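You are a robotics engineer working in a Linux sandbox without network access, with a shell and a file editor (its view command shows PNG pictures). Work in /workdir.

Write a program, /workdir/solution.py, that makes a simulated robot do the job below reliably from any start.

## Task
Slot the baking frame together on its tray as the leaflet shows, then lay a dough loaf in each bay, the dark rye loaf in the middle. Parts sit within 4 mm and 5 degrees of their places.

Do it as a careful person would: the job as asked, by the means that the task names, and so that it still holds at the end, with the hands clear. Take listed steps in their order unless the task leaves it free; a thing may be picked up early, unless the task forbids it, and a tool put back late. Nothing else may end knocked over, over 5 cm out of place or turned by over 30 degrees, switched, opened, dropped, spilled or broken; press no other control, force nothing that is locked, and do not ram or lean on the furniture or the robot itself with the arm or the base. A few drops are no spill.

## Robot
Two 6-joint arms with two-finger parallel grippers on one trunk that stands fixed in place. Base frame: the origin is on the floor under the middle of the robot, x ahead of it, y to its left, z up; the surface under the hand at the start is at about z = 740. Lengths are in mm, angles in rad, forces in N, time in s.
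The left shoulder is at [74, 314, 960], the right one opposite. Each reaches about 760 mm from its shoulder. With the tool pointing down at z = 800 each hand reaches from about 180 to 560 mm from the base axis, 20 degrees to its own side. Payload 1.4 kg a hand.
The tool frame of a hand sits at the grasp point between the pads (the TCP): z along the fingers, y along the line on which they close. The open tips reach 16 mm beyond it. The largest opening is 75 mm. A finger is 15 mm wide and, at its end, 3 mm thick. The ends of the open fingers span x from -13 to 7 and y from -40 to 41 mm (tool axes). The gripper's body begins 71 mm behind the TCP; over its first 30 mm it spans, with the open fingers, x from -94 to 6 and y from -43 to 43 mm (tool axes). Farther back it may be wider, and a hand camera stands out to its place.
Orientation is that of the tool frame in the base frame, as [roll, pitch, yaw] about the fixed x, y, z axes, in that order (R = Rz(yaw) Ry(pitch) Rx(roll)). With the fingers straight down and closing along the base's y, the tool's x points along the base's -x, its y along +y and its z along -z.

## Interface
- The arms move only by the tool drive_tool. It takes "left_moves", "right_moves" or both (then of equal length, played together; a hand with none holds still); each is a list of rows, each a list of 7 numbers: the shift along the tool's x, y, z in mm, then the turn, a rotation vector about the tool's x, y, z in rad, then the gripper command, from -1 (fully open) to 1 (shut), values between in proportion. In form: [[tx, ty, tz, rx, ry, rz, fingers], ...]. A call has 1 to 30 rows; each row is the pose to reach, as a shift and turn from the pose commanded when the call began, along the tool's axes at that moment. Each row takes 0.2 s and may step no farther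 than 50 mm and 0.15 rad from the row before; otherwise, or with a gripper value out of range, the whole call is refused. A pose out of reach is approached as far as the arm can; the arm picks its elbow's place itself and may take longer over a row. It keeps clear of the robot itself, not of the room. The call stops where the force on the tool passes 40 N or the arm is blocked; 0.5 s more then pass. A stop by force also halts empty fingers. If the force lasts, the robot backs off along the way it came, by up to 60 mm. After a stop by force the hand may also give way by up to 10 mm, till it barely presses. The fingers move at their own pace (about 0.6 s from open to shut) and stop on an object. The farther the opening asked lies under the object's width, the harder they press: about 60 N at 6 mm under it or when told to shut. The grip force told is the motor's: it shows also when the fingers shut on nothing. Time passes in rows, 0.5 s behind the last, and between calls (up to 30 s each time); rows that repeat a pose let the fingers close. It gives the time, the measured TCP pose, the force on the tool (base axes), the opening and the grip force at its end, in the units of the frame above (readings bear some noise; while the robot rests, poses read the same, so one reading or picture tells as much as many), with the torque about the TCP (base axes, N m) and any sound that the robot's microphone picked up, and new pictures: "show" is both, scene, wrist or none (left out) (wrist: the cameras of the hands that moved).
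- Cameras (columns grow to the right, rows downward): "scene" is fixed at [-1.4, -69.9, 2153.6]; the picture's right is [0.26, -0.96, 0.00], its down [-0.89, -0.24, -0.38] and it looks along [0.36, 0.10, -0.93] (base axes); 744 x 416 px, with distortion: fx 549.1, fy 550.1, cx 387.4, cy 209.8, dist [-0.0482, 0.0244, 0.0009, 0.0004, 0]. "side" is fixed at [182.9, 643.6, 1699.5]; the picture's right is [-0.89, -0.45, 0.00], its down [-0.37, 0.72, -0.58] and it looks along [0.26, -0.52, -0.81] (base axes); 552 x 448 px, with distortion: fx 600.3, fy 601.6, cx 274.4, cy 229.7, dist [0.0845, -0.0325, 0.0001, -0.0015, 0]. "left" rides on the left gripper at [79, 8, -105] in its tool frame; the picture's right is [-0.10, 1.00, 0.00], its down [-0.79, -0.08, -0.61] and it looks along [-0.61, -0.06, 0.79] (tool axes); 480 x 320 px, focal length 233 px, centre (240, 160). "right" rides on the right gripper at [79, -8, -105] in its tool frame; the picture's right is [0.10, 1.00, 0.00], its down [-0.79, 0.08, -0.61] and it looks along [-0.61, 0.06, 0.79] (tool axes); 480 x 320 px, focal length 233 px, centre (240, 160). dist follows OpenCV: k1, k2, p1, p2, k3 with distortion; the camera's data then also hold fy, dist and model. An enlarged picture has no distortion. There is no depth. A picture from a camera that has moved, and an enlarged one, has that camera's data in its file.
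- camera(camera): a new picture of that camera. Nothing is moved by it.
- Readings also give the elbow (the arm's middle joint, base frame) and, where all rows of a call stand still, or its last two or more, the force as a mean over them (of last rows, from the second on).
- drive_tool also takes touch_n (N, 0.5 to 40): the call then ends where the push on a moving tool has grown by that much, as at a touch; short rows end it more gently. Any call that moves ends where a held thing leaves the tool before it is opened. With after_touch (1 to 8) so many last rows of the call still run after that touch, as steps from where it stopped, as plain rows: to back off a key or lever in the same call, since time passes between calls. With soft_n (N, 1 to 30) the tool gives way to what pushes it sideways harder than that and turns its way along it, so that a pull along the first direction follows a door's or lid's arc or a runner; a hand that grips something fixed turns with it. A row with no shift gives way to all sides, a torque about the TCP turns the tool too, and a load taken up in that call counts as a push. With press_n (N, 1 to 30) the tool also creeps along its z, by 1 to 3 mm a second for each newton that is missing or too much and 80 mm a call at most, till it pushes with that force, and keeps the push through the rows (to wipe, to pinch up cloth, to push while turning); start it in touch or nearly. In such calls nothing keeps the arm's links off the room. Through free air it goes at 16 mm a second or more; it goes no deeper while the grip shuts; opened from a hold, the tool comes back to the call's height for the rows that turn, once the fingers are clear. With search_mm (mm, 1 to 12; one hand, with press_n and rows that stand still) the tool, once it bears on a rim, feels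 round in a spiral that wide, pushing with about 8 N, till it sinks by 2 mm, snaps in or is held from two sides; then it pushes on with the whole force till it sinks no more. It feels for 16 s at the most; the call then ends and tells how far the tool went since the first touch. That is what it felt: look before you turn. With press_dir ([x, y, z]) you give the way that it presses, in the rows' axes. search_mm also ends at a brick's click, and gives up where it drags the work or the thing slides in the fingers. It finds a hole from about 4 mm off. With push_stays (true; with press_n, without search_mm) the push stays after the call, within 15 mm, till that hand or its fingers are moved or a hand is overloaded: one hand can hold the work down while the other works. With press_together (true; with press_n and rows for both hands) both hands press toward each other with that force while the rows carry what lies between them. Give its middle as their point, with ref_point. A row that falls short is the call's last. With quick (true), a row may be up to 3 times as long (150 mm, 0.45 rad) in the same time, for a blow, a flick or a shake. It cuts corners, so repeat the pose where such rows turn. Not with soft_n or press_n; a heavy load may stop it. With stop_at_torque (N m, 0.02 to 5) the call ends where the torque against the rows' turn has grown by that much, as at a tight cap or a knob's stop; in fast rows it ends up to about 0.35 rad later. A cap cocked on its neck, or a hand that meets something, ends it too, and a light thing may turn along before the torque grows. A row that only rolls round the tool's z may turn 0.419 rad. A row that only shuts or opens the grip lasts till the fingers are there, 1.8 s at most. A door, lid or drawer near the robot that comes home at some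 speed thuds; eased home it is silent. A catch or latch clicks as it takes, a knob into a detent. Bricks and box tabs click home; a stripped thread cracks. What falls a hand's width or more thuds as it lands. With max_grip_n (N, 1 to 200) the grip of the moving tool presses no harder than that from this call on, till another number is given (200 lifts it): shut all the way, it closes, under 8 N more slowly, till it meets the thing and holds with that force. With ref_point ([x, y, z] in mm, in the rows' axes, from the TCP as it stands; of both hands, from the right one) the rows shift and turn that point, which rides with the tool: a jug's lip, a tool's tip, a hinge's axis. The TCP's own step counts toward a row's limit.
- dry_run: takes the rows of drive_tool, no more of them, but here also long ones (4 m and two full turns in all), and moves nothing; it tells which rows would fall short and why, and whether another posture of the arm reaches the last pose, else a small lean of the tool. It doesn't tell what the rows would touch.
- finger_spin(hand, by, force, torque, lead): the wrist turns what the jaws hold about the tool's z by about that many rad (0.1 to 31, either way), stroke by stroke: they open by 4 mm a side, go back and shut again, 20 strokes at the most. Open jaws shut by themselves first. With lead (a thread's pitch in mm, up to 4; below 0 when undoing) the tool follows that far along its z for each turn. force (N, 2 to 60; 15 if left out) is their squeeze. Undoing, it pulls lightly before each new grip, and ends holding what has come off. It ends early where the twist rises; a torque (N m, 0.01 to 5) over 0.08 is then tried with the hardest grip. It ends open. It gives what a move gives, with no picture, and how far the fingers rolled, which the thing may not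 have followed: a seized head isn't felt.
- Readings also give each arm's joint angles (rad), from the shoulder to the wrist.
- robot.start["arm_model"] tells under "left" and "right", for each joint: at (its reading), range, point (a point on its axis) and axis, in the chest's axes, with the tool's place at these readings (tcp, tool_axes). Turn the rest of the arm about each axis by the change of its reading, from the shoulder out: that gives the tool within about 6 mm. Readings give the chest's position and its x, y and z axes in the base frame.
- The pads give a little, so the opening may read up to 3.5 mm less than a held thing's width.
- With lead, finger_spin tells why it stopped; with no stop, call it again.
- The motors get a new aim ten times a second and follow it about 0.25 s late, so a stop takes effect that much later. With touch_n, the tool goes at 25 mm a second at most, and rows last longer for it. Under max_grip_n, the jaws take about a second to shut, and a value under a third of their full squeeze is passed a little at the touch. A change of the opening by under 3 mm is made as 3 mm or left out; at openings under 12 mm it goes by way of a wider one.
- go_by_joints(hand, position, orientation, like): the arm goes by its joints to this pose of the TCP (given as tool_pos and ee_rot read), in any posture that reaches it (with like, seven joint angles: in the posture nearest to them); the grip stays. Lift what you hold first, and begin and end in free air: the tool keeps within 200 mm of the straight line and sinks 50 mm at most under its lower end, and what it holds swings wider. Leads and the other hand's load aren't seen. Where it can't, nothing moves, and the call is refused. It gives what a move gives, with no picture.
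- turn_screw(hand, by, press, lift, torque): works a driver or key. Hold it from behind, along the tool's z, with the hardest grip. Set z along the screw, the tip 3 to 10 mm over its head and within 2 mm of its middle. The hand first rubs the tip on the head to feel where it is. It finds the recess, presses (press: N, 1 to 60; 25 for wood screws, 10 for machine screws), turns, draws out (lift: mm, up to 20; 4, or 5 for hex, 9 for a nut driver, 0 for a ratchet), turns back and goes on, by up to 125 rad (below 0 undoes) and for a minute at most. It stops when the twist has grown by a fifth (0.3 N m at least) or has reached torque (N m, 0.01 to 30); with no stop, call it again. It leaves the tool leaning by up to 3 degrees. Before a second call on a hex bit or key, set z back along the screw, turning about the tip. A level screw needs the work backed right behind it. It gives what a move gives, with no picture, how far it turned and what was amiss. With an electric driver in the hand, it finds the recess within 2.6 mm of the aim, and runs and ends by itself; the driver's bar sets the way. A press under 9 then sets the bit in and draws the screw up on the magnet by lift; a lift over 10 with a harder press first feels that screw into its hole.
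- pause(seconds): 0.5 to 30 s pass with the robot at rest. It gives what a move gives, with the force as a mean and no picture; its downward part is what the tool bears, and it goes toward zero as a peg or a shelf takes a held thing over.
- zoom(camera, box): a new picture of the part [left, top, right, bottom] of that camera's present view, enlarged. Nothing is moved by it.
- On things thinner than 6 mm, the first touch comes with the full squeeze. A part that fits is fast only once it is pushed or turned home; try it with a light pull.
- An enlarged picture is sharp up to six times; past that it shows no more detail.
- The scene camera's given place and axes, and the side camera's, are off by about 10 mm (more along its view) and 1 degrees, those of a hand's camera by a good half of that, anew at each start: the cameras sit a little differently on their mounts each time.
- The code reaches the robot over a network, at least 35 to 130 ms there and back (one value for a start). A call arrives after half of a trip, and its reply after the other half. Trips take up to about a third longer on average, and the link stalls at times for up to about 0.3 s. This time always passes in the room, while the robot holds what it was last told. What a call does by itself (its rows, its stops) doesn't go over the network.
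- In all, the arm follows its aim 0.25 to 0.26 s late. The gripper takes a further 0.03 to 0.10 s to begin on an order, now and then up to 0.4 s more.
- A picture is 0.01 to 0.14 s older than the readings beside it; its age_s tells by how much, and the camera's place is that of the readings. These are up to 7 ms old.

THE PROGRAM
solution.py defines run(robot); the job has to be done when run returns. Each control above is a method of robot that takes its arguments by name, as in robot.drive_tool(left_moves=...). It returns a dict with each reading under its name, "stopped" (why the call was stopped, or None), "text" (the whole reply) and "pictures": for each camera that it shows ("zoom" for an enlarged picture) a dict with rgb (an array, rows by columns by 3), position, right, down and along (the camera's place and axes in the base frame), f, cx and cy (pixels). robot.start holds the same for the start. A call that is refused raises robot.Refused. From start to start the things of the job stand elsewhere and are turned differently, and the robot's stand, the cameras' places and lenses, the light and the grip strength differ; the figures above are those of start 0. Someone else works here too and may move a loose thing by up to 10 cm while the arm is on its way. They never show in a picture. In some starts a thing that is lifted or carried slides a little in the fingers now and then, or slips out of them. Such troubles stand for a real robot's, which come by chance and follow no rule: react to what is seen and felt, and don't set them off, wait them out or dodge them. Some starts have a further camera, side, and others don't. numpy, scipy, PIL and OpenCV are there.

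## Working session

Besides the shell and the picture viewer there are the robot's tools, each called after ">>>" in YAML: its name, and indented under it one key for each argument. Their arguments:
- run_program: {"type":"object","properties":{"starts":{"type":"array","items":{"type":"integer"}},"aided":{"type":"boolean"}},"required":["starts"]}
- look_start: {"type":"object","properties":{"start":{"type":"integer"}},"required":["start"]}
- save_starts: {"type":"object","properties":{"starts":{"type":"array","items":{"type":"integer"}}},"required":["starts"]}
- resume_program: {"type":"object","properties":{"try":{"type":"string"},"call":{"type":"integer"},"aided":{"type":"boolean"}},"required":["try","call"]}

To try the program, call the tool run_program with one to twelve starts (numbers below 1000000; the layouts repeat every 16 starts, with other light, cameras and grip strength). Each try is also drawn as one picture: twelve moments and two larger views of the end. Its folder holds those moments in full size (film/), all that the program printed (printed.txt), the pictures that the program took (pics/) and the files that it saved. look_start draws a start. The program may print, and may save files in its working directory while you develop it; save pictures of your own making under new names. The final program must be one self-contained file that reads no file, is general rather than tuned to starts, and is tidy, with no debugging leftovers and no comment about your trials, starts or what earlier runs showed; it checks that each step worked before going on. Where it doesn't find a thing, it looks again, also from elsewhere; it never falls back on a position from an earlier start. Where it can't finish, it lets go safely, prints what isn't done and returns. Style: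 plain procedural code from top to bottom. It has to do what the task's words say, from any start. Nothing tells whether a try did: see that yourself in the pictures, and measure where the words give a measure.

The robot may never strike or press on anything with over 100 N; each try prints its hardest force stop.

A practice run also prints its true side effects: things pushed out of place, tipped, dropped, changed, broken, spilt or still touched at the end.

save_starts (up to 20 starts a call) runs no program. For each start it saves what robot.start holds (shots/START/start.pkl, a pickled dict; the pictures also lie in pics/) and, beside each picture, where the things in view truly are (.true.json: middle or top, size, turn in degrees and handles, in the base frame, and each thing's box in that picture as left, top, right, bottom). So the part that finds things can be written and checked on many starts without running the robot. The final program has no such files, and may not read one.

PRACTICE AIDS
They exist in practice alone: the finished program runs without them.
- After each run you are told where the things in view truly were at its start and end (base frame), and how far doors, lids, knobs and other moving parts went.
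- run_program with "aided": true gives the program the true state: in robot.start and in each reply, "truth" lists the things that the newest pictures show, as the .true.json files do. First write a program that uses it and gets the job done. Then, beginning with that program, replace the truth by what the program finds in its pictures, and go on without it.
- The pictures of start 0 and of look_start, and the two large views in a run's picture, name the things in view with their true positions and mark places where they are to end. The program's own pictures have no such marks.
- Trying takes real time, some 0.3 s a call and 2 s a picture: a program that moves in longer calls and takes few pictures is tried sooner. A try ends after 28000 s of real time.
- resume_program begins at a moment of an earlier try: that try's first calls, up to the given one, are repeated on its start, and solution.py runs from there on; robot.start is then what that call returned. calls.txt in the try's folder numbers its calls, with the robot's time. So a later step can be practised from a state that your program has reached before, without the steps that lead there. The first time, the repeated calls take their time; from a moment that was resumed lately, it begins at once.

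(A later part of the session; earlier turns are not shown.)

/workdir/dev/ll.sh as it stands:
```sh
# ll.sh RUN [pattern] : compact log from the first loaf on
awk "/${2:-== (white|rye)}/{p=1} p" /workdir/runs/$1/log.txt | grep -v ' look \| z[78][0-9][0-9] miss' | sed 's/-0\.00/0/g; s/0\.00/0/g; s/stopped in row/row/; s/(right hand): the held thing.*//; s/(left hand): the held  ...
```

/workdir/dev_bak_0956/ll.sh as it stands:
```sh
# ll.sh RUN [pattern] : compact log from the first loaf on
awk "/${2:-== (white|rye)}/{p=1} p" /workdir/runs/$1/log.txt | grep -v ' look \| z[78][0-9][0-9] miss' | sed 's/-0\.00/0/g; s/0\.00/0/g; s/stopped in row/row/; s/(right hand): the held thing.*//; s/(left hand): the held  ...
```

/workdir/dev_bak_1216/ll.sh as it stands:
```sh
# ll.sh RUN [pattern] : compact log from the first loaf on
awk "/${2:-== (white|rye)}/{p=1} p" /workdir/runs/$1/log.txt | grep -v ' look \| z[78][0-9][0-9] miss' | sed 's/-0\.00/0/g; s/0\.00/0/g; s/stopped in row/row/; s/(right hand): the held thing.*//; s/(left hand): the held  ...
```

```bash
cd /workdir && cat dev/p7.py
```

```text
# ---------------------------------------------------------------- taking and putting

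LOAF_PATS = (49.0, LOAF_RELEASE) * 3  # they stop a loaf rocking and keep it midway between the fingers
LOAF_PINCH = 46.5
LOAF_LOOSE = 47.0  # fingers that stop wider than this have not got a proper hold
BOARD_RELEASE = THICK + 16
FLAT = np.array([1, 1, 0, 0, 0, 1])

# The heights at which a part is checked on its way down, how near it should be there, and how much height counts.
STAGES = {"long": ((22, 2.5, 0.3), (3.5, 1.3, 0.4)),
          "cross": ((HEIGHT + 6, 1.8, 0.3), (SLOT_DEPTH + 6, 1.3, 0.3)),
          "white": ((40, 2.0, 0.3), (0, 1.4, 0.6)),
          "rye": ((40, 2.0, 0.3), (0, 1.4, 0.6))}


def aligned(T, other):
    """T or its half turn, whichever points more like the other pose; the parts look the same either way round."""
    return T @ HALF_TURN if T[:3, 0] @ other[:3, 0] < 0 else T


def offset(thing, goal):
    return step_between(goal, aligned(placed(thing), goal))


def let_go(world, arm, opening):
    thing, arm["held"] = arm["held"], None
    thing.update(T=placed(thing), parent=None, shape=SHAPES[thing["kind"]])
    set_fingers(world, arm, opening)


def withdraw(world, arm):
    if apply(arm["tool"]["T"], key_points(arm))[:, 2].min() < work_top(world) + 10:
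        slide(world, arm, backed(arm["tool"]["T"], 40), 7, free=False)
    rise(world, arm)


def keeps_hold(world, arm):
    """Tells whether the thing is still between the fingers; if not, it is no longer known where it is."""
    thing = arm["held"]
    if thing and not 0.55 < arm["width"] / thing["shape"]["size"][abs(thing["T"][1, :3]).argmax()] < 1.3:
        SAY("DROPPED width %.1f" % arm["width"])  #DEV
        world["things"] = others_than(world, thing)
        let_go(world, arm, min(OPEN, arm["width"] + 12))
        withdraw(world, arm)
    return arm["held"] is not None


def grip_pose(world, plan, height=0.0):
    """The tool's pose that high over its grip, or as low as the floor lets its open fingers go."""
    pose = stance(plan["thing"]) @ plan["take"]
    return backed(pose, max(height, 1 - height_over_floor(world, apply(pose, plan["points"]))))


def approach(world, plan):
    """Brings the open fingers round the thing. Tells whether it was where it should be and they got there."""
    arm, thing = plan["arm"], plan["thing"]
    if not travel(world, arm, grip_pose(world, plan, 60), plan["opening"]):
        return False
    look(world, arm, [thing], [thing])
    pose = grip_pose(world, plan, 2)
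    if not is_seen(thing) or pose_costs(world, arm, thing, pose[None], plan["points"], 0.02)[0] == np.inf:
        return False
    tips = apply(stance(thing) @ plan["take"], plan["points"])[:, 2].min()
    for height in (corners(thing)[:, 2].max() + 7 - tips, 0):
        slide(world, arm, grip_pose(world, plan, height), 8, height > 0)
        look(world, arm)
        if not is_seen(thing, 0.45 if height else 0.3):
            return False
        pose = grip_pose(world, plan, height)
        settle(world, arm, pose, 1.6, 0.3 if height else 0.8, 4, height > 0)
        if not height: SAY("grip miss %.1f" % miss(arm, pose, 1))  #DEV
        if miss(arm, pose, 0.3 if height else 1) > 8:
            return False
    return True


def loose_opening(pose):
    """The opening at which fingers in that pose just don't squeeze a loaf."""
    return np.linalg.norm(pose[:3, 1] * np.take(LOAF_SIZE, (1, 1, 2))) + 2.5


def tuck(world, arm):
    """Gets the lower of two leaning fingers under a loaf's belly: nearly shut, they go right down to the floor."""
    pose = arm["tool"]["T"]
    set_fingers(world, arm, loose_opening(pose), max_grip_n=LOAF_SQUEEZE)
    height = height_over_floor(world, apply(pose, gripper_points(arm["opening"])))
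    slide(world, arm, raised(pose, -height - 8), 3, free=False)


def take(world, plan):
    """Shuts the fingers on the thing. Tells whether it is now between them."""
    arm, thing = plan["arm"], plan["thing"]
    if not approach(world, plan):
        return False
    if is_loaf(thing) and leans_far(plan):
        tuck(world, arm)
    set_fingers(world, arm, 0, max_grip_n=float(plan.get("squeeze", 200)))
    if is_loaf(thing) and arm["width"] > LOAF_LOOSE:
        SAY("regrip w%.1f" % arm["width"])  #DEV
        set_fingers(world, arm, LOAF_RELEASE)
        set_fingers(world, arm, 0)
    slip = step_between(arm["tool"]["T"], stance(thing) @ plan["take"]) * (1, 0, 1, 0, 1, 0)
    thing.update(T=nudge(np.eye(4), slip) @ inverse(plan["held"]), parent=arm["tool"], level=False)
    if is_loaf(thing):
        shape, squash = thing["shape"], (1, (arm["width"] + 0.8) / LOAF_SIZE[1], 1)
        thing["shape"] = dict(shape, hull=shape["hull"] * squash, blocks=shape["blocks"] * squash)
    arm["held"] = thing
    DEV["held"] = inverse(plan["held"])  #DEV
    return keeps_hold(world, arm)


def ease_out(world, arm):
    """Begins to lift a board away from any neighbour that stands so close that it could be toppled."""
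    board = arm["held"]
    outline = apply(placed(board), box(np.linspace(-0.5, 0.5, 30) * LENGTH[board["kind"]], (0,), (5, HEIGHT - 5)))
    shifts = np.outer((0, -6, 6, -12, 12, -18, 18), unit(placed(board)[:3, 1] * (1, 1, 0)))
    gaps = [distance_to(t, outline + shifts[:, None]).min(1) for t in others_than(world, board) if t["kind"] in LENGTH]
    shift = shifts[np.min(gaps + [np.full(len(shifts), 22)], 0).argmax()]
    if shift.any() and not is_over_tray(world, board):
        SAY("ease out %s" % shift)  #DEV
        slide(world, arm, frame(shift + 20 * UP) @ arm["tool"]["T"], 6, free=False)


def watch(world, arm, around, widely=False):
    """Looks at the held thing and those around its goal, and follows what has slid. Tells whether all are there."""
    if not keeps_hold(world, arm):
        return False
    views = look(world, arm, [arm["held"]] + around, [arm["held"]] * widely)
    for thing in [t for t in [arm["held"]] + around if t["found"] < (0.45 if is_loaf(t) else 0.62) * t["shown"]]:
        before = dict(thing)
        follow_thing(world, views, thing, 6 if thing["parent"] else 3)
        SAY("stray %s %d/%d -> %d/%d %s" % (thing["kind"], before["found"], before["shown"], thing["found"], thing["shown"], fs(step_between(before["T"], thing["T"]))))  #DEV
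        if thing["found"] < max(before["found"] + 0.1 * before["shown"], 0.4 * thing["shown"]):
            thing.update(before)
    return all(is_seen(t) for t in around if t["kind"] != "cross" and t["shown"] > 60)


def guide(world, arm, aim, around, within, upward):
    """Brings the loaded tool to the pose that aim() tells, by trimming and looking. Tells whether it got near."""
    for _ in range(3):
        if not keeps_hold(world, arm) or (arm["tool"]["T"] - aim())[2, 3] > 9:
            return False
        if not (settle(world, arm, aim(), 0.55 * within, upward) and watch(world, arm, around)):
            return False
        SAY("z%d miss %.1f %s" % (placed(arm["held"])[2, 3], miss(arm, aim()), fs(step_between(aim() @ arm["held"]["T"], placed(arm["held"])))))  #DEV
        if miss(arm, aim()) < within:
            break
    return miss(arm, aim()) < within + 2


def skim(world, arm, pose):
    """Carries a loaf to above the pose just clear of the plank, so that it can't fall far. Tells whether it did."""
    first, last = arm["angles"], nearest_angles(arm, pose)[0]
    load = key_points(arm)
    poses = [true_pose(arm, first + share * (last - first)) for share in eased(250 * abs(last - first).max(), 28)]
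    poses = np.array([raised(T, TABLE + PLANK_SIZE[2] + 22 - apply(T, load)[:, 2].min()) for T in poses])
    points = np.vstack([gripper_points(arm["width"]), *np.linspace(load[:4], load[4:], 7)])
    cost = pose_costs(world, arm, arm["held"], poses, points, 0.02, 0).max()
    SAY("skim %.1f" % cost)  #DEV
    if cost > 5 or not slide(world, arm, poses[0], 10, free=False):
        return False
    short = max(0, (poses[0] - arm["tool"]["T"])[2, 3])
    SAY("short %.0f" % short)  #DEV
    path = [raised(T, height) for T, height in zip(poses, np.linspace(short, 0, len(poses)))]
    return follow(world, arm, [nearest_angles(arm, T)[0] for T in path], free=False)


def put(world, arm, goal, around):
    """Carries the held thing to the pose that goal() tells and lowers it there. Tells whether it got there.

    With no things around it, the goal is a spot on the bare table.
    """
    thing = arm["held"]

    def aim(height):
        pose = goal() @ inverse(thing["T"])
        if is_loaf(thing) and around:
            height += max(4, FRAME_TOP - apply(pose, FINGER_WAIST)[2])
        return raised(pose, max(height, goal()[2, 3] + 4 - apply(pose, gripper_points(arm["width"]))[:, 2].min()))

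    skimmed = is_loaf(thing) and not around and skim(world, arm, aim(0))
    if not ((skimmed or (keeps_hold(world, arm) and travel(world, arm, aim(0)))) and watch(world, arm, around, True)):
        return False
    SAY("in hand " + fs(step_between(DEV["held"], thing["T"])) + " w%.1f" % arm["width"])  #DEV
    if pose_costs(world, arm, thing, aim(4)[None], gripper_points(20), 0.02)[0] == np.inf:
        return False
    if not around:
        return slide(world, arm, aim(25), 8) and watch(world, arm, []) and slide(world, arm, aim(3), 4, free=False)
    for height, within, upward in STAGES[thing["kind"]]:
        if not (slide(world, arm, aim(height), 6) and guide(world, arm, lambda: aim(height), around, within, upward)):
            return False
    if thing["kind"] == "cross":
        if not dip(world, arm, aim(SLOT_DEPTH - 11)):
            return False
        SAY("dipped " + fs(step_between(raised(goal(), SLOT_DEPTH - 11), placed(thing))))  #DEV
        if not (slide(world, arm, aim(-2), 4, free=False) and watch(world, arm, around)):
            return False
        SAY("seated " + fs(step_between(goal(), placed(thing))))  #DEV
        return corners(thing)[::2, 2].max() - goal()[2, 3] < 12
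    return True


def release(world, arm, floor, around):
    """Lets go of the held thing just over its floor and draws back. Tells whether it is seen to rest there."""
    thing = arm["held"]
    let_go(world, arm, (LOAF_RELEASE if around else 64) if is_loaf(thing) else BOARD_RELEASE)
    if is_loaf(thing) and around:
        set_fingers(world, arm, *LOAF_PATS)
    thing["T"] = upright(*middle(thing)[:2], floor, yaw_of(thing["T"]))
    withdraw(world, arm)
    look(world, arm, [thing] + around, [thing])
    return is_seen(thing)


def set_down(world, arm):
    """Lowers what the hand holds till it rests on something, and lets go."""
    down = -arm["tool"]["T"][2, :3]
    depths = np.arange(0, max(1, height_over_floor(world, corners(arm["held"]))), 5)[:30]
    drive(world, arm, [[*(depth * down).tolist(), 0, 0, 0, 1] for depth in depths], touch_n=15)
    arm.update(command=arm["angles"], anchored=False)
    arm["held"]["doubtful"] = True
    let_go(world, arm, min(OPEN, arm["width"] + 14))
    withdraw(world, arm)


def set_aside(world, arm, homes):
    """Puts what the hand holds on one of the homes, or on another free spot that it can reach."""
    thing = arm["held"]
    spots = [spot @ end for spot in [*homes, *free_spots(world, thing)] for end in (np.eye(4), HALF_TURN)]
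    if spots:
        costs = pose_costs(world, arm, thing, spots @ inverse(thing["T"]), gripper_points(arm["width"] + 16), 0.05)
        costs += [swing_cost(thing, placed(thing), spot) + np.linalg.norm(spot[:3, 3] - middle(thing)) / 200 for spot in spots]
        costs[2 * len(homes):] += 2
        spot = spots[costs.argmin()]
        SAY("set aside %.1f %s" % (costs.min(), fmt(spot)))  #DEV
        if costs.min() == np.inf:
            travel(world, arm, frame(spot[:3, 3] - middle(thing)) @ arm["tool"]["T"])
        elif put(world, arm, lambda: spot, []):
            release(world, arm, spot[2, 3], [])
    if keeps_hold(world, arm):
        set_down(world, arm)


def carry(world, plan, goal, around):
    """Takes a thing to its goal and lets go. If that fails, it ends on the table and all is looked over again."""
    arm, thing = plan["arm"], plan["thing"]
    grip = stance(thing) @ plan["take"]
    make_way(world, arm)
    if take(world, plan):
        home = upright(*placed(thing)[:3, 3], yaw_of(placed(thing)))
        if not is_loaf(thing):
            ease_out(world, arm)
        for _ in range(3 if around else 1):
            if put(world, arm, lambda: goal() @ plan["end"], around) and release(world, arm, goal()[2, 3], around):
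                SAY("left at " + fs(offset(thing, goal())))  #DEV
                return
            if not keeps_hold(world, arm):
                break
            SAY("PUT FAILED")  #DEV
            rise(world, arm)
            follow_work(world, arm)
        doubt_things(world)
        if keeps_hold(world, arm):
            set_aside(world, arm, [home if around else goal()])
    doubt_things(world)
    arm["failed"].append(grip)
    withdraw(world, arm)
    SAY("SEARCH")  #DEV
    search(world, ("tray", thing["kind"]))


def stand_up(world, plan, homes):
    """One hand holds a fallen board up; the other takes it over and sets it down on its edge."""
    board, giver, taker = plan["thing"], plan["arm"], plan["taker"]
    grip = board["T"] @ plan["take"]
    make_way(world, giver)
    if take(world, plan) and travel(world, giver, plan["pose"] @ inverse(board["T"])) and watch(world, giver, [], True):
        costs = takeover_costs(world, taker, board, [placed(board)], [inverse(board["T"])], 0.1).ravel()
        giver["held"] = dict(board)
        board.update(T=placed(board), parent=None)
        SAY("takeover %.1f" % costs.min())  #DEV
        if costs.min() < np.inf and take(world, dict(pick(grips_for(board, True), costs.argmin()), arm=taker, thing=board)):
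            let_go(world, giver, OPEN)
            slide(world, giver, backed(giver["tool"]["T"], 60), free=False)
            make_way(world, taker)
            if keeps_hold(world, taker):
                set_aside(world, taker, homes)
        else:
            withdraw(world, taker)
            make_way(world, giver)
            world["things"] = others_than(world, board)
    if keeps_hold(world, giver):
        world["things"] = others_than(world, board)
        travel(world, giver, grip)
        set_down(world, giver)
    giver["failed"].append(grip)
    withdraw(world, giver)
    SAY("SEARCH")  #DEV
    search(world, ("tray", board["kind"]))


def swivel(world, steps):
    """Turns a loaf where it lies, between open fingers."""
    arm, loaf = steps[0]["arm"], steps[0]["thing"]
    make_way(world, arm)
    if approach(world, steps[0]):
        for step in steps[1:]:
            arm["opening"] = 64.0
            slide(world, arm, grip_pose(world, step), 12, free=False)
        set_fingers(world, arm, OPEN)
    withdraw(world, arm)
    look_again(world, loaf)


def turn_over(world, plan):
    """Lifts an overturned loaf by one end, so that it hangs, and trails it down onto its flat side."""
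    loaf, arm, spot = plan["thing"], plan["arm"], plan["spot"]
< truncated lines 320-378 >
...   straight at several places, beginning at the end beside which the fingers find most room.
    """
    grips = grips_for(loaf, True)
    ways = ways_to_take(world, loaf, raised(goal, 40), dict(grips, cost=25 * (grips["take"][:, 2, 0] + 0.15) ** 2))
    plan, step = plan_move(world, loaf, goal, raised(goal, LOAF_FALL), True, ways), offset(loaf, goal)
    SAY("== nudge " + desc(plan) + fs(step))  #DEV
    if plan["cost"] == np.inf:
        return
    arm, R = plan["arm"], (goal @ plan["end"] @ plan["held"])[:3, :3]
    lying = aligned(stance(loaf), goal)

    def station(along):
        return reach_into_bay(goal, R, apply(lying, (along, 0, LOAF_TIPS)))

    def on_loaf(pose):
        return apply(inverse(lying) @ pose, (-1, 0, 16))

    flat = loaf["level"] or loaf["overturned"]
    if not flat:
        places = [20 * np.sign(lying[2, 0])]
    elif sideways(step) > 3:
        ends = {end: on_loaf(station(38 * end)[0]) for end in (-1, 1)}
        end = min(ends, key=lambda e: abs(ends[e][1]) + width_share(ends[e][0]) * LOAF_SIZE[1] / 2)
        places = [38 * end, 22 * end, -22 * end, 0]
    else:
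        places = [0]
    start, opening = station(places[0])
    make_way(world, arm)
    if not travel(world, arm, raised(start, 40), opening):
        return
    look(world, arm)
    slide(world, arm, raised(start, 40), 5)
    settle(world, arm, raised(start, 40), 1.0, 0.6, 4)
    for along in places:
        pose = station(along)[0]
        if along != places[0]:
            slide(world, arm, raised(arm["tool"]["T"], 9), 5, free=False)
            slide(world, arm, raised(pose, 9), 5, free=False)
        slide(world, arm, pose, 5, free=False)
        look(world, arm)
        settle(world, arm, pose, 1.0, 0.6, 4, free=False)
        SAY("nudge miss " + fs(step_between(pose, arm["tool"]["T"])))  #DEV
        if miss(arm, pose, 1) > 6:
            break
        pinch = LOAF_PINCH * width_share(on_loaf(pose)[0]) * flat
        set_fingers(world, arm, *LOAF_PATS[:4 * flat], pinch, max_grip_n=LOAF_SQUEEZE)
        if along == places[-1]:
            ahead = (arm["tool"]["T"] - pose)[:3, 3] @ goal[:3, 0] + on_loaf(pose)[0]
            pose = reach_into_bay(goal, R, apply(goal, (ahead, 0, LOAF_TIPS)))[0]
            if miss(arm, pose, 1) > 6:
                slide(world, arm, pose, 3, free=False)
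            settle(world, arm, pose, 0.8, 0.5, 4, free=False)
            SAY("nudged " + fs(step_between(pose, arm["tool"]["T"])) + " w%.1f" % arm["width"])  #DEV
        set_fingers(world, arm, LOAF_RELEASE)
        set_fingers(world, arm, *LOAF_PATS)
    withdraw(world, arm)


def follow_work(world, arm):
    """Finds the tray again if it has been moved, and takes what stands on it along."""
    tray = of_kind(world, "tray")[0]
    if not is_seen(tray):
        views = fixed_views(world, QUARTERS[0])
        found = detect(views, "tray", [arm["held"]])
        if found:
            shift = aligned(found["T"], tray["T"]) @ inverse(tray["T"])
            for thing in [t for t in others_than(world, arm["held"]) if distance_to(tray, t["T"][:3, 3]) < 5]:
                thing["T"] = shift @ thing["T"]
                follow_thing(world, views, thing, 3)


# ---------------------------------------------------------------- the job

FRAME = [("long", y) for y in SLOTS["cross"]] + [("cross", x) for x in SLOTS["long"]]
BAYS = [("white", 88.0), ("rye", 0.0), ("white", -88.0)]
PLACES = FRAME + BAYS
MOST_TRIES = 16
MOST_RIGHTINGS = 10
MOST_SWIVELS = 4
NAMES = {"long": "long side", "cross": "cross board", "white": "white loaf", "rye": "rye loaf"}


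def place_on_tray(world, kind, at):
    """Where the leaflet has the part: at tells how far from the middle of the tray."""
    T = of_kind(world, "tray")[0]["T"]
    tray = upright(*T[:2, 3], TABLE + TRAY_FLOOR, yaw_of(T) % np.pi)
    return tray @ (upright(0, at, 0, 0) if kind == "long" else upright(at, 0, 0, np.pi / 2))


def lies_at(world, thing, kind, at):
    step = offset(thing, place_on_tray(world, kind, at))
    turned = np.linalg.norm(step[5 if is_loaf(thing) else 3:])
    return not thing["parent"] and np.hypot(step[0] / 1.5, step[1]) < 25 and turned < 0.6


def occupant(world, kind, at):
    return next((thing for thing in of_kind(world, kind) if lies_at(world, thing, kind, at)), None)


def misplacement(world, kind, at):
    """The step from the part's place on the tray to the part."""
    thing = occupant(world, kind, at)
    return offset(thing, place_on_tray(world, kind, at)) if thing and thing["level"] else np.full(6, np.inf)


def is_within(step, share=1.0):
    """Whether a misplacement is within that share of what the task allows."""
    return np.hypot(*step[:2]) <= 4 * share and abs(step[5]) <= 5 * DEG * share


def goal_for(world, kind, at):
    """The part's place, adapted to the long sides that stand already."""
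    goal = place_on_tray(world, kind, at)
    sides = [(y, occupant(world, "long", y)) for y in SLOTS["cross"] if kind != "long" or y != at]
    sides = [nudge(place_on_tray(world, "long", y), offset(t, place_on_tray(world, "long", y))) for y, t in sides if t]
    if kind == "long":
        return nudge(goal, 0.6 * step_between(goal, sides[0] @ upright(0, 2 * at, 0, 0)) * FLAT) if sides else goal
    if len(sides) < 2:
        return goal
    a, b = (apply(T, (at, 0, 0)) for T in sides)
    adapted = upright(*(a + b)[:2] / 2, goal[2, 3], np.arctan2(*(b - a)[[1, 0]]))
    return adapted @ frame((np.clip(step_between(adapted, goal)[0], -3, 3) * (kind in LOAVES), 0, 0))


def crosses_in(world):
    return sum(occupant(world, "cross", x) is not None for x in SLOTS["long"])


def is_seated(world, kind, at, slack):
    """Whether the part sits well enough to go on; slack widens the limit for a long side that can still swing."""
    thing = occupant(world, kind, at)
    if not thing or not thing["level"]:
        return False
    if kind != "long" or crosses_in(world) > 1:
        return True
    step = offset(thing, goal_for(world, kind, at))
    return max(abs(step[0]), abs(step[1]) + SLOTS["long"][-1] * abs(step[5])) < slack * (4.5 if crosses_in(world) else 1.7)


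def right_boards(world):
    """Tries to stand a fallen board up. Tells whether it did try."""
    for board in [t for t in of_kind(world, *LENGTH) if abs(t["T"][2, 2]) < 0.55]:
        if world["rightings"] < MOST_RIGHTINGS and (plan := plan_handover(world, board))["cost"] < np.inf:
            SAY("== stand up %s %s %s" % (board["kind"], desc(plan), fmt(plan["pose"])))  #DEV
            vacant = [p for p in FRAME[:2] if p[0] == board["kind"] and not (occupant(world, *p) or crosses_in(world))]
            stand_up(world, plan, [goal_for(world, *place) for place in vacant])
            world["rightings"] += 2
            return True
    return False


def right_loaves(world):
    """Makes one move toward righting a loaf that fell on its back or into a wrong bay. Tells whether it made one."""
    for loaf in of_kind(world, *LOAVES):
        bay = next((bay for bay in BAYS if lies_at(world, loaf, *bay) and middle(loaf)[2] < FRAME_TOP - 15), None)
        if world["rightings"] >= MOST_RIGHTINGS or not (loaf["overturned"] or (bay and bay[0] != loaf["kind"])):
            continue
        if bay and sideways(offset(loaf, goal_for(world, *bay))) > 3:
            nudge_loaf(world, loaf, goal_for(world, *bay))
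            look_again(world, loaf)
        elif not bay and (plan := plan_aside(world, loaf, END_GRIPS, 35))["cost"] < 25:
            SAY("== turn over %s %s" % (desc(plan), fmt(plan["spot"])))  #DEV
            turn_over(world, plan)
        elif (plan := plan_aside(world, loaf, bay_grips(loaf) if bay else GRIPS[loaf["kind"]], 6))["cost"] < np.inf:
            SAY("== aside %s %s" % (desc(plan), fmt(plan["spot"])))  #DEV
            carry(world, plan, lambda: plan["spot"], [])
            look_again(world, loaf)
        else:
            continue
        world["rightings"] += 1
        return True
    return False


def fetch(world, detour):
    """Moves a thing to the detour's spot. A loaf that leaning fingers would hold badly is turned toward the arm instead."""
    loaf = detour["thing"]
    if is_loaf(loaf) and leans_far(detour) and not is_over_tray(world, loaf) and world["swivels"] < MOST_SWIVELS:
        if len(steps := plan_swivel(world, detour["arm"], loaf)) > 1:
            SAY("== swivel " + " ".join(step["note"] for step in steps))  #DEV
            world["swivels"] += 1
            swivel(world, steps)
            return
    carry(world, detour, lambda: detour["spot"], [])


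def bring(world, kind, at):
    """Makes one move toward filling a place."""
    if lacking(world, (kind,)):
        search(world, ("tray", kind))
        if not of_kind(world, "tray") or is_seated(world, kind, at, 1):
            return
    if right_boards(world) or (kind in LOAVES and right_loaves(world)):
        return
    there, goal = occupant(world, kind, at), goal_for(world, kind, at)
    if there and kind == "long" and crosses_in(world):
        drag(world, there, goal, of_kind(world, "tray"))
        return
    if there and is_loaf(there) and middle(there)[2] < FRAME_TOP:
        nudge_loaf(world, there, goal)
        look_again(world, there)
        return
    used = [occupant(world, *place) for place in PLACES if place != (kind, at)]
    things = [t for t in others_than(world, *used) if t["kind"] == kind and stance(t)[2, 2] >= 0.55]
    things = [there] if there else [t for t in things if is_over_tray(world, t)] or things
    if not things:
        return
    goal = raised(goal, LOAF_FALL * (kind in LOAVES))
    plan = plan_direct(world, things, goal, kind in LOAVES)
    SAY("== %s %s %s" % (kind, at, desc(plan)))  #DEV
    if plan["cost"] > 18:
        make_way(world, None)
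        find_plank(world, overview(world))
        for thing in things:
            peek(world, handiest_arm(world, thing), middle(thing), 0, [thing])
        plan, detour = (planner(world, things, goal, kind in LOAVES) for planner in (plan_direct, plan_detour))
        SAY("== detour %s %s" % (desc(detour), fmt(detour.get("spot", goal))))  #DEV
        if detour["cost"] + 8 < plan["cost"]:
            fetch(world, detour)
            return
    if plan["cost"] < np.inf:
        around = of_kind(world, "tray") + [t for t in used if t and not is_loaf(t)]
        carry(world, plan, lambda: goal_for(world, kind, at), around)


def centre_frame(world):
    """Drags the assembled frame toward the middle of the tray, if it stands off that. Tells whether it did."""
    steps = {place: misplacement(world, *place) for place in FRAME}
    if world["drags"] >= 4 or all(is_within(step, 0.65 + 0.08 * world["drags"]) for step in steps.values()):
        return False
    world["drags"] += 1
    worst = max((FRAME[2], FRAME[-1]), key=lambda p: np.hypot(*steps[p][:2]) + SLOTS["cross"][1] * abs(steps[p][5]))
    around = of_kind(world, "tray") + [occupant(world, *place) for place in FRAME if place != worst]
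    drag(world, occupant(world, *worst), place_on_tray(world, *worst), around)
    return True


def touch_up(world):
    """Pats the loaves that lie too far off their places and off the middle of their bays. Tells whether there were any."""
    crooked = [bay for bay in BAYS if occupant(world, *bay) and not is_within(misplacement(world, *bay), 0.72)
               and not is_within(offset(occupant(world, *bay), goal_for(world, *bay)), 0.3)]
    for place in crooked:
        nudge_loaf(world, occupant(world, *place), goal_for(world, *place))
    return bool(crooked)


def inspect(world):
    """Looks the work over closely with all cameras."""
    search(world, ("tray",))
    for tray in of_kind(world, "tray"):
        SAY("before  " + " ".join("%s(%.1f %.1f %.1f)" % (p[0][0], *(misplacement(world, *p)[[0, 1, 5]] / (1, 1, DEG))) for p in PLACES))  #DEV
        views = [peek(world, arm, middle(tray), 0, [tray]) for arm in world["arms"]]
        make_way(world, None)
        refresh(world, views + fixed_views(world, surroundings([tray])))
        SAY("inspect " + " ".join("%s(%.1f %.1f %.1f)" % (p[0][0], *(misplacement(world, *p)[[0, 1, 5]] / (1, 1, DEG))) for p in PLACES))  #DEV


def assemble(world):
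    """Fills the places in their order, and goes back to any whose part doesn't sit well."""
    tries = dict.fromkeys(PLACES + [None], 0)
    inspected = False
    while of_kind(world, "tray"):
        places = FRAME + sorted((bay for bay in BAYS if tries[bay] < MOST_TRIES), key=lambda bay: tries[bay] // 4)
        place = next((p for p in places if not is_seated(world, *p, 1 + 0.1 * min(8, tries[p]))), None)
        if place is None and not inspected:
            inspect(world)
            inspected = True
            continue
        tries[place] += 1
        if tries[place] > (MOST_TRIES if place else MOST_TRIES / 2):
            return
        inspected = False
        if place in FRAME:
            bring(world, *place)
        elif centre_frame(world):
            inspect(world)
        elif place:
            bring(world, *place)
        elif not touch_up(world):
            return


def report(world):
    if not of_kind(world, "tray"):
        print("Not done: the tray was not found.")
        return
    steps = [(kind, at, misplacement(world, kind, at)) for kind, at in PLACES]
    SAY("FINAL " + " ".join("%s(%.1f %.1f %.1f)" % (k[0], s[0], s[1], s[5] / DEG) for k, _, s in steps))  #DEV
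    undone = ["the %s %+.0f mm from the tray's middle" % (NAMES[kind], at)
              for kind, at, step in steps if not is_within(step)]
    print("Not in place: " + "; ".join(undone) + "." if undone else "The frame is together and the loaves are in their bays.")


def run(robot):
    start = robot.start
    world = dict(robot=robot, arms=[make_arm(start, hand) for hand in SIDE], things=[], planks=[], cameras=[],
                 drags=0, rightings=0, swivels=0, begun=False)
    for name in ("scene", "side"):
        if name in start["pictures"]:
            picture = start["pictures"][name]
            camera = node(camera_pose(picture), spread((8, 8, 15), 0.7), name=name, gains=colour_cast([picture]))
            camera["whole"] = make_view(picture, camera)
            world["cameras"].append(camera)
    DEV["w"] = world  #DEV
    try:
        make_way(world, None)
        calibrate_fixed(world)
        for arm in world["arms"]:
            calibrate_arm(world, arm)
        if lacking(world, ("tray", "long", "cross")):
            search(world, ("tray", "long", "cross"))
        if of_kind(world, "tray"):
            world["ground"] = Delaunay(surroundings(of_kind(world, "tray", "long", "cross") + world["planks"], 20)[:, :2])
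            world["begun"] = True
            assemble(world)
    except robot.Refused as refusal:
        print("The robot refused a call:", refusal)
        for arm in world["arms"]:
            if arm["held"]:
                set_down(world, arm)
    make_way(world, None)
    report(world)
```

```bash
cd /workdir; sh dev/ll.sh 041_start179 "" 330 | tail -22
```

```text
c310   white 88 R0(u3 t-0); gm 0.9; in hand [-0.1 -0 0.2 | 0 -0.6 0.2] w46.7; left at [0.1 -0 0 | 0 0 -0.1];
c336   rye 0 R0(u3 t-0); gm 3.3; in hand [-2.2 -0.1 -1 | -0 7.1 -0.3] w45.4; left at [-2.7 -1.1 -0 | 0 0 1.3];
c364   white -88 R2(u8 t24); gm 1.6; in hand [3.8 0.1 0.4 | -0 -1.7 0.7] w44.2; left at [1.3 2.2 -0 | 0 0 2.5]; before l(0.4 -2.7 0.4) l(-0.3 -2.6 0.4) c(-2.1 0.4 0.4) c(-3.1 -0.2 0.3) c(-2.3 0.3 0.2) c(-1.6 0.3 0.1) w(0.5 0.5 -0.1) r(-2.7 -0.7 1.4) w(1.1 2.2 3; inspect l(0.5 -2.6 0.4) l(-0.2 -2.5 0.4) c(-2.9 0.3 0.5) c(-2.7 -0.
```

```bash
cd /workdir && sh dev/ll.sh 041_start176 "" 260 | tail -40
```

```text
c370   white 88 X;
c382   detour R10(u11 t45) (390 250 740.0) yaw 67.5; gm 1.4; skim inf; in hand [0.2 -0.8 -3.8 | 0.1 -2.7 3.1] w43.3; left at [-0.5 -0.7 -0.7 | 1.2 1.4 -5.4];
c412   white 88 L0(u5 t8); gm 1.4; in hand [0.4 -0.1 1.4 | 0 0.5 -0.3] w43.2; left at [1.1 -1.2 -0 | 0 0 -0.3];
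c444   rye 0 R1(u5 t8); gm 0.6; in hand [-0 -0 0.9 | 0 1.2 -0.8] w43.4; left at [0.3 0.5 -0 | 0 0 2.1];
c489   white -88 R0(u5 t8); gm 0.4; in hand [1.8 -0.1 -4.8 | 0 -0.9 0.9] w43.0; left at [-0.2 1.2 0 | 0 0 -0.1]; before l(-3.1 -0.5 -0.0) l(-2.8 -0 -0.1) c(-0.3 3.2 -0.0) c(-0.7 3.3 -0.1) c(-0.9 2.5 -0.3) c(-0.5 2.4 -0.4) w(0.4 1.8 -0.5) r(0.1 3.3 1.8) w(-0.2 
c542   drag R8(u40 t-0)[-0.2 3.3 0 | 0 0 -0.0]; gm 1.4; before l(-1.2 -0.4 0.0) l(-1.6 -0 -0.1) c(-0.4 1.1 -0.0) c(-0.6 1.2 -0.3) c(-0.8 0.7 -0.1) c(-0.7 1.7 0.1) w(0.5 1.9 -0.6) r(0.1 3.6 1.9) w(-0.2 4.2 ; inspect l(-1.4 -0.4 0.0) l(-1.4 -0.1 -0.1) c(-0.2 1.1
c622   nudge L6(u1 t16)[0.1 2.3 -0 | 0 0 1.8]; nudge miss [-0.2 1.1 -1.3 | 0.2 -0.2 -0.0]; STOPPED row 17; nudge miss [-0.5 0.2 -2.2 | 0.8 0.3 -0.2]; nudge miss [-0.8 0.1 -1.5 | 0.4 0 -0.1]; nudge miss [-1.3 -0.2 -1.6 | -0.1 -0.4 -0.1]; STOPPED row 16; nudged 
c670   nudge R6(u5 t8)[-1.6 2.2 0 | 0 0 -1.7]; nudge miss [-0.6 -0 -0.7 | 0.1 -0.4 -0.1]; STOPPED row 16; nudged [-1.1 -0 -0.8 | 0.2 -0.3 0.0] w46.8; before l(-2.3 -0.3 -0.0) l(-2.3 -0 -0.1) c(-0.3 3.2 0.0) c(-0.5 2.5 -0.2) c(-0.7 2.6 -0.2) c(-0.7 2.2 -0.1) w(
c714   nudge L6(u6 t16)[1.1 1.8 -0 | 0 0 -0.8]; nudge miss [0.6 0.4 -1 | -0 0.1 -0.0]; STOPPED row 16; nudged [-0.1 -1.1 -1.8 | 0.2 -0.5 0.0] w46.7; before l(-3.3 -0.3 0.0) l(-3.1 -0 -0.0) c(-0.5 3.7 0.0) c(-0.6 3.6 0.0) c(-0.8 3.1 -0.2) c(-0.8 3 -0.1) w(0.5 1
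c753   drag R5(u40 t-0)[-0.5 3.8 0 | -0 0 0.0]; gm 2.0; before l(-0.1 -0.4 0.0) l(-0.7 0 -0.1) c(-0.3 0.2 0.1) c(-0.5 0.6 0.1) c(-0.7 0.3 -0.0) c(-0.8 0.2 -0.1) w(0.4 1.9 -0.5) r(1.3 5.2 -0.4) w(0 3.1 -0.9; inspect l(-0.3 -0.4 0.1) l(-0.5 -0 -0.0) c(-0.3 0.2 0
c822   nudge L6(u1 t16)[1.3 5.1 -0 | 0 0 -0.7]; nudge miss [0.6 -0.2 -0.6 | 0.1 -0 -0.1]; nudge miss [0.5 -0.3 -1.1 | -0 -0.3 0.1]; nudge miss [-0.9 -0.4 -1 | 0.2 -0.4 -0.1]; nudge miss [-0.6 -0.4 -1.6 | 0.1 -0.2 0.0]; STOPPED row 16; nudged [0.7 0.1 -0.1 | -0
c866   nudge R6(u-0 t8)[-0.8 3.3 0 | 0 0 -1.8]; nudge miss [-0.8 0 -0.9 | -0.2 -0.2 0.0]; nudge miss [8.3 -4.3 0.5 | 0.8 1.7 -0.8]; examined rye 126/134 (454.9 6.6 743.8) yaw 175.2 tilt 1.9 -0.4; hover -1.4; before l(-0.3 -4.6 0.8) l(-1.2 -4.1 0.9) c(-0.6 1.5 
c914   drag R4(u40 t-0)[-0.9 3 0 | -0 0 1.4]; gm 1.1; stray long 122/256 -> 247/252 [-0.2 3.6 0 | 0 -0 -1.9]; stray long 106/277 -> 275/305 [2.5 3.2 -0 | 0 0 -1.6]; stray cross 94/226 -> 234/258 [-5.6 0.1 -0 | 0 0 -0.7]; stray cross 94/152 -> 149/161 [-1.7 0.3
```

```bash
cd /workdir && grep -n "before\|inspect\|FINAL\|==\|STOPPED" runs/041_start176/log.txt | tail -60 | cut -c1-230; echo; grep -n "before\|inspect\|FINAL\|left at\|==" runs/041_start179/log.txt | cut -c1-230
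```

```text
22:c35 == long -63.5 L7(u-20 t-24 l-18)
28:c49 STOPPED stopped in row 8 (left hand): the held thing left the tool; the commanded p
36:c69 == long -63.5 R2(u20 t24)
49:c106 == long 63.5 L9(u20 t24 l30)
64:c146 == cross -132.0 L3(u20 t32)
86:c199 == cross -44.0 L1(u20 t16)
102:c237 == cross 44.0 L0(u20 t8)
118:c274 == cross 132.0 L0(u20 t-0)
134:c310 == drag L0(u20 t-0)[-0.5 2.5 -0.0 | -0.00 -0.00 -0.78]
146:c358 before  l(-1.7 -0.4 0.1) l(-0.8 -0.1 -0.1) c(-0.2 1.2 -0.4) c(-0.4 0.8 -0.4) c(-0.6 0.6 -0.2) c(-0.4 1.3 -0.3) w(inf inf inf) r(inf inf inf) w(inf inf inf)
149:c370 inspect l(-2.3 -0.5 0.0) l(-1.2 -0.2 -0.1) c(-0.1 1.7 -0.4) c(-0.3 1.6 -0.3) c(-0.5 1.4 -0.3) c(-0.2 1.9 -0.5) w(inf inf inf) r(inf inf inf) w(inf inf inf)
150:c370 == white 88.0 X
153:c382 == detour R10(u11 t45) (390.0 250.0 740.0) yaw 67.50 tilt 0.0 0.0
164:c412 == white 88.0 L0(u5 t8)
177:c444 == rye 0.0 R1(u5 t8)
194:c489 == white -88.0 R0(u5 t8)
207:c530 before  l(-3.1 -0.5 -0.0) l(-2.8 -0.0 -0.1) c(-0.3 3.2 -0.0) c(-0.7 3.3 -0.1) c(-0.9 2.5 -0.3) c(-0.5 2.4 -0.4) w(0.4 1.8 -0.5) r(0.1 3.3 1.8) w(-0.2 4.1 -0.3)
210:c542 inspect l(-3.4 -0.5 -0.0) l(-3.1 -0.1 -0.1) c(-0.2 3.3 -0.0) c(-0.5 3.2 -0.0) c(-0.6 2.6 -0.1) c(-0.3 2.7 -0.2) w(0.8 2.1 -0.7) r(0.0 3.6 2.1) w(-0.4 4.3 -0.4)
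211:c542 == drag R8(u40 t-0)[-0.2 3.3 0.0 | -0.00 -0.00 -0.01]
223:c594 before  l(-1.2 -0.4 0.0) l(-1.6 -0.0 -0.1) c(-0.4 1.1 -0.0) c(-0.6 1.2 -0.3) c(-0.8 0.7 -0.1) c(-0.7 1.7 0.1) w(0.5 1.9 -0.6) r(0.1 3.6 1.9) w(-0.2 4.2 -0.7)
226:c606 inspect l(-1.4 -0.4 0.0) l(-1.4 -0.1 -0.1) c(-0.2 1.1 0.1) c(-0.3 0.8 -0.0) c(-0.5 0.6 -0.0) c(-0.1 0.7 -0.0) w(0.9 2.2 -0.8) r(0.2 3.7 1.9) w(-0.3 4.4 -0.6)
227:c610 before  l(-1.3 -0.4 0.0) l(-1.2 0.0 -0.1) c(-0.3 1.1 0.1) c(-0.4 0.9 -0.1) c(-0.7 0.6 -0.1) c(-0.3 0.7 -0.1) w(0.8 2.0 -0.7) r(0.2 3.6 1.9) w(-0.2 4.3 -0.6)
230:c622 inspect l(-1.4 -0.5 0.0) l(-1.4 -0.1 -0.1) c(-0.2 1.1 0.1) c(-0.3 0.8 -0.0) c(-0.5 0.5 -0.0) c(-0.1 0.5 -0.1) w(0.8 2.1 -0.6) r(0.1 3.7 1.8) w(-0.3 4.4 -0.4)
231:c622 == nudge L6(u1 t16)[0.1 2.3 -0.0 | 0.00 -0.00 1.83]
235:c635 STOPPED stopped in row 17 (left hand): the held thing left the tool; the commanded 
242:c666 STOPPED stopped in row 16 (left hand): the held thing left the tool; the commanded 
244:c670 == nudge R6(u5 t8)[-1.6 2.2 0.0 | 0.00 0.00 -1.77]
248:c687 STOPPED stopped in row 16 (right hand): the held thing left the tool; the commanded
250:c701 before  l(-2.3 -0.3 -0.0) l(-2.3 -0.0 -0.1) c(-0.3 3.2 0.0) c(-0.5 2.5 -0.2) c(-0.7 2.6 -0.2) c(-0.7 2.2 -0.1) w(0.3 0.9 -0.5) r(0.3 3.7 0.3) w(-0.8 3.4 -0.0)
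253:c714 inspect l(-2.9 -0.4 0.0) l(-2.7 -0.1 -0.1) c(-0.5 3.2 0.0) c(-0.4 2.5 -0.0) c(-0.6 2.7 -0.1) c(-0.7 2.7 -0.2) w(0.7 2.1 -0.6) r(1.1 4.6 -1.0) w(-0.2 3.3 -0.5)
254:c714 == nudge L6(u6 t16)[1.1 1.8 -0.0 | -0.00 -0.00 -0.89]
258:c725 STOPPED stopped in row 16 (left hand): the held thing left the tool; the commanded 
260:c740 before  l(-3.3 -0.3 0.0) l(-3.1 -0.0 -0.0) c(-0.5 3.7 0.0) c(-0.6 3.6 0.0) c(-0.8 3.1 -0.2) c(-0.8 3.0 -0.1) w(0.5 1.8 -0.7) r(1.1 4.8 -0.8) w(-0.5 3.2 -1.1)
263:c753 inspect l(-4.1 -0.4 0.1) l(-4.0 -0.1 -0.0) c(-0.5 3.8 0.1) c(-0.4 3.6 0.0) c(-0.6 3.4 -0.0) c(-0.7 3.4 -0.1) w(0.9 2.1 -0.6) r(1.2 5.5 -0.6) w(-0.2 3.3 -0.8)
264:c753 == drag R5(u40 t-0)[-0.5 3.8 0.0 | -0.04 0.00 0.09]
274:c794 before  l(-0.1 -0.4 0.0) l(-0.7 0.0 -0.1) c(-0.3 0.2 0.1) c(-0.5 0.6 0.1) c(-0.7 0.3 -0.0) c(-0.8 0.2 -0.1) w(0.4 1.9 -0.5) r(1.3 5.2 -0.4) w(0.0 3.1 -0.9)
277:c806 inspect l(-0.3 -0.4 0.1) l(-0.5 -0.0 -0.0) c(-0.3 0.2 0.2) c(-0.5 0.6 0.2) c(-0.6 0.5 0.1) c(-0.7 0.6 0.0) w(0.7 2.2 -0.8) r(1.3 5.5 -0.6) w(-0.1 3.3 -0.8)
278:c810 before  l(-0.2 -0.4 0.1) l(-0.4 -0.0 -0.0) c(-0.3 0.2 0.2) c(-0.6 0.7 0.1) c(-0.8 0.5 0.1) c(-0.9 0.5 0.0) w(0.6 2.0 -0.7) r(1.3 5.4 -0.6) w(0.0 3.2 -0.8)
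281:c822 inspect l(-0.3 -0.4 0.1) l(-0.4 -0.0 -0.0) c(-0.3 0.1 0.2) c(-0.4 0.5 0.2) c(-0.5 0.4 0.2) c(-0.6 0.5 0.0) w(0.8 2.1 -0.7) r(1.3 5.5 -0.7) w(-0.0 3.3 -0.8)
282:c822 == nudge L6(u1 t16)[1.3 5.1 -0.0 | -0.00 -0.00 -0.73]
292:c859 STOPPED stopped in row 16 (left hand): the held thing left the tool; the commanded 
294:c866 == nudge R6(u-0 t8)[-0.8 3.3 0.0 | 0.00 -0.00 -1.82]
305:c901 before  l(-0.3 -4.6 0.8) l(-1.2 -4.1 0.9) c(-0.6 1.5 0.4) c(-1.4 2.1 0.4) c(-1.8 1.5 0.6) c(-1.9 1.2 0.2) w(0.2 1.4 -0.7) r(-2.8 0.5 -1.0) w(-0.2 2.7 -1.1)
308:c914 inspect l(-0.8 -5.1 1.5) l(-3.9 -5.1 1.4) c(-0.9 3.0 1.4) c(-6.4 1.9 1.4) c(-4.1 2.2 1.3) c(-1.9 2.2 1.1) w(0.8 2.1 -0.6) r(-2.4 0.8 -1.5) w(-0.7 2.7 -0.9)
309:c914 == drag R4(u40 t-0)[-0.9 3.0 0.0 | -0.02 0.00 1.41]
329:c972 before  l(-1.2 -1.2 -0.5) l(-1.1 -0.7 -0.6) c(0.4 1.2 -0.1) c(-1.0 1.4 -0.1) c(-1.7 1.0 -0.1) c(-2.0 1.0 -0.2) w(0.4 1.8 -0.6) r(-1.4 0.3 -1.6) w(-0.8 2.3 -1.3)
332:c985 inspect l(-1.2 -0.9 -0.4) l(-1.2 -0.8 -0.5) c(0.2 1.0 0.1) c(-0.9 1.4 0.1) c(-1.6 1.2 0.1) c(-1.9 1.3 -0.1) w(0.8 2.2 -0.7) r(-1.5 0.7 -1.5) w(-0.8 2.6 -1.4)
333:c989 before  l(-1.1 -0.9 -0.4) l(-1.0 -0.7 -0.5) c(0.2 1.0 0.0) c(-1.1 1.5 0.0) c(-1.8 1.2 0.0) c(-2.1 1.2 -0.1) w(0.8 2.0 -0.7) r(-1.5 0.5 -1.6) w(-0.7 2.4 -1.4)
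336:c1001 inspect l(-1.2 -0.9 -0.4) l(-1.1 -0.8 -0.5) c(0.2 0.9 0.1) c(-0.9 1.3 0.1) c(-1.6 1.1 0.1) c(-1.9 1.2 -0.1) w(0.9 2.1 -0.6) r(-1.5 0.6 -1.5) w(-0.8 2.5 -1.3)
337:c1001 FINAL l(-1.2 -0.9 -0.4) l(-1.1 -0.8 -0.5) c(0.2 0.9 0.1) c(-0.9 1.3 0.1) c(-1.6 1.1 0.1) c(-1.9 1.2 -0.1) w(0.9 2.1 -0.6) r(-1.5 0.6 -1.5) w(-0.8 2.5 -1.3)

22:c32 == long -63.5 R1(u-0 t-16)
34:c62 left at [-0.7 -0.2 0.0 | -0.00 0.00 -0.05]
35:c62 == long 63.5 R6(u-0 t-0 l24)
50:c100 left at [0.4 -1.5 0.0 | 0.00 0.00 -0.08]
51:c100 == cross -132.0 R2(u40 t24)
68:c136 left at [0.4 -0.2 0.0 | 0.00 -0.00 -0.04]
69:c136 == cross -44.0 R3(u20 t32)
75:c155 == cross -44.0 R5(u40 t16 l12)
90:c188 left at [-0.4 0.4 -0.0 | 0.00 0.00 0.02]
91:c188 == cross 44.0 L1(u40 t16)
108:c228 left at [-0.3 0.5 -0.0 | 0.00 -0.00 -0.11]
109:c228 == cross 132.0 L0(u20 t8)
126:c263 left at [0.2 -0.2 -0.0 | 0.00 -0.00 0.20]
127:c263 == drag L0(u20 t-0)[-2.3 1.0 -0.0 | 0.00 -0.00 -0.05]
137:c299 before  l(-0.7 -0.8 0.2) l(-0.5 -0.9 0.2) c(-1.3 1.4 -0.0) c(-1.5 1.2 -0.1) c(-1.2 1.0 -0.1) c(-0.1 0.3 -0.0) w(inf inf inf) r(inf inf inf) w(inf inf inf)
140:c310 inspect l(-0.6 -0.8 0.2) l(-0.6 -0.8 0.2) c(-1.0 1.3 0.0) c(-1.2 1.0 -0.0) c(-0.8 0.9 -0.1) c(0.3 -0.0 -0.1) w(inf inf inf) r(inf inf inf) w(inf inf inf)
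141:c310 == white 88.0 R0(u3 t-0)
153:c336 left at [0.1 -0.0 0.0 | 0.00 -0.00 -0.15]
154:c336 == rye 0.0 R0(u3 t-0)
166:c364 left at [-2.7 -1.1 -0.0 | 0.00 0.00 1.39]
167:c364 == white -88.0 R2(u8 t24)
179:c393 left at [1.3 2.2 -0.0 | 0.00 0.00 2.50]
180:c396 before  l(0.4 -2.7 0.4) l(-0.3 -2.6 0.4) c(-2.1 0.4 0.4) c(-3.1 -0.2 0.3) c(-2.3 0.3 0.2) c(-1.6 0.3 0.1) w(0.5 0.5 -0.1) r(-2.7 -0.7 1.4) w(1.1 2.2 3.0)
183:c407 inspect l(0.5 -2.6 0.4) l(-0.2 -2.5 0.4) c(-2.9 0.3 0.5) c(-2.7 -0.5 0.4) c(-1.9 0.2 0.3) c(-1.4 -0.0 0.1) w(0.5 0.5 0.2) r(-2.4 -0.8 1.6) w(1.8 2.2 3.5)
184:c407 FINAL l(0.5 -2.6 0.4) l(-0.2 -2.5 0.4) c(-2.9 0.3 0.5) c(-2.7 -0.5 0.4) c(-1.9 0.2 0.3) c(-1.4 -0.0 0.1) w(0.5 0.5 0.2) r(-2.4 -0.8 1.6) w(1.8 2.2 3.5)
```

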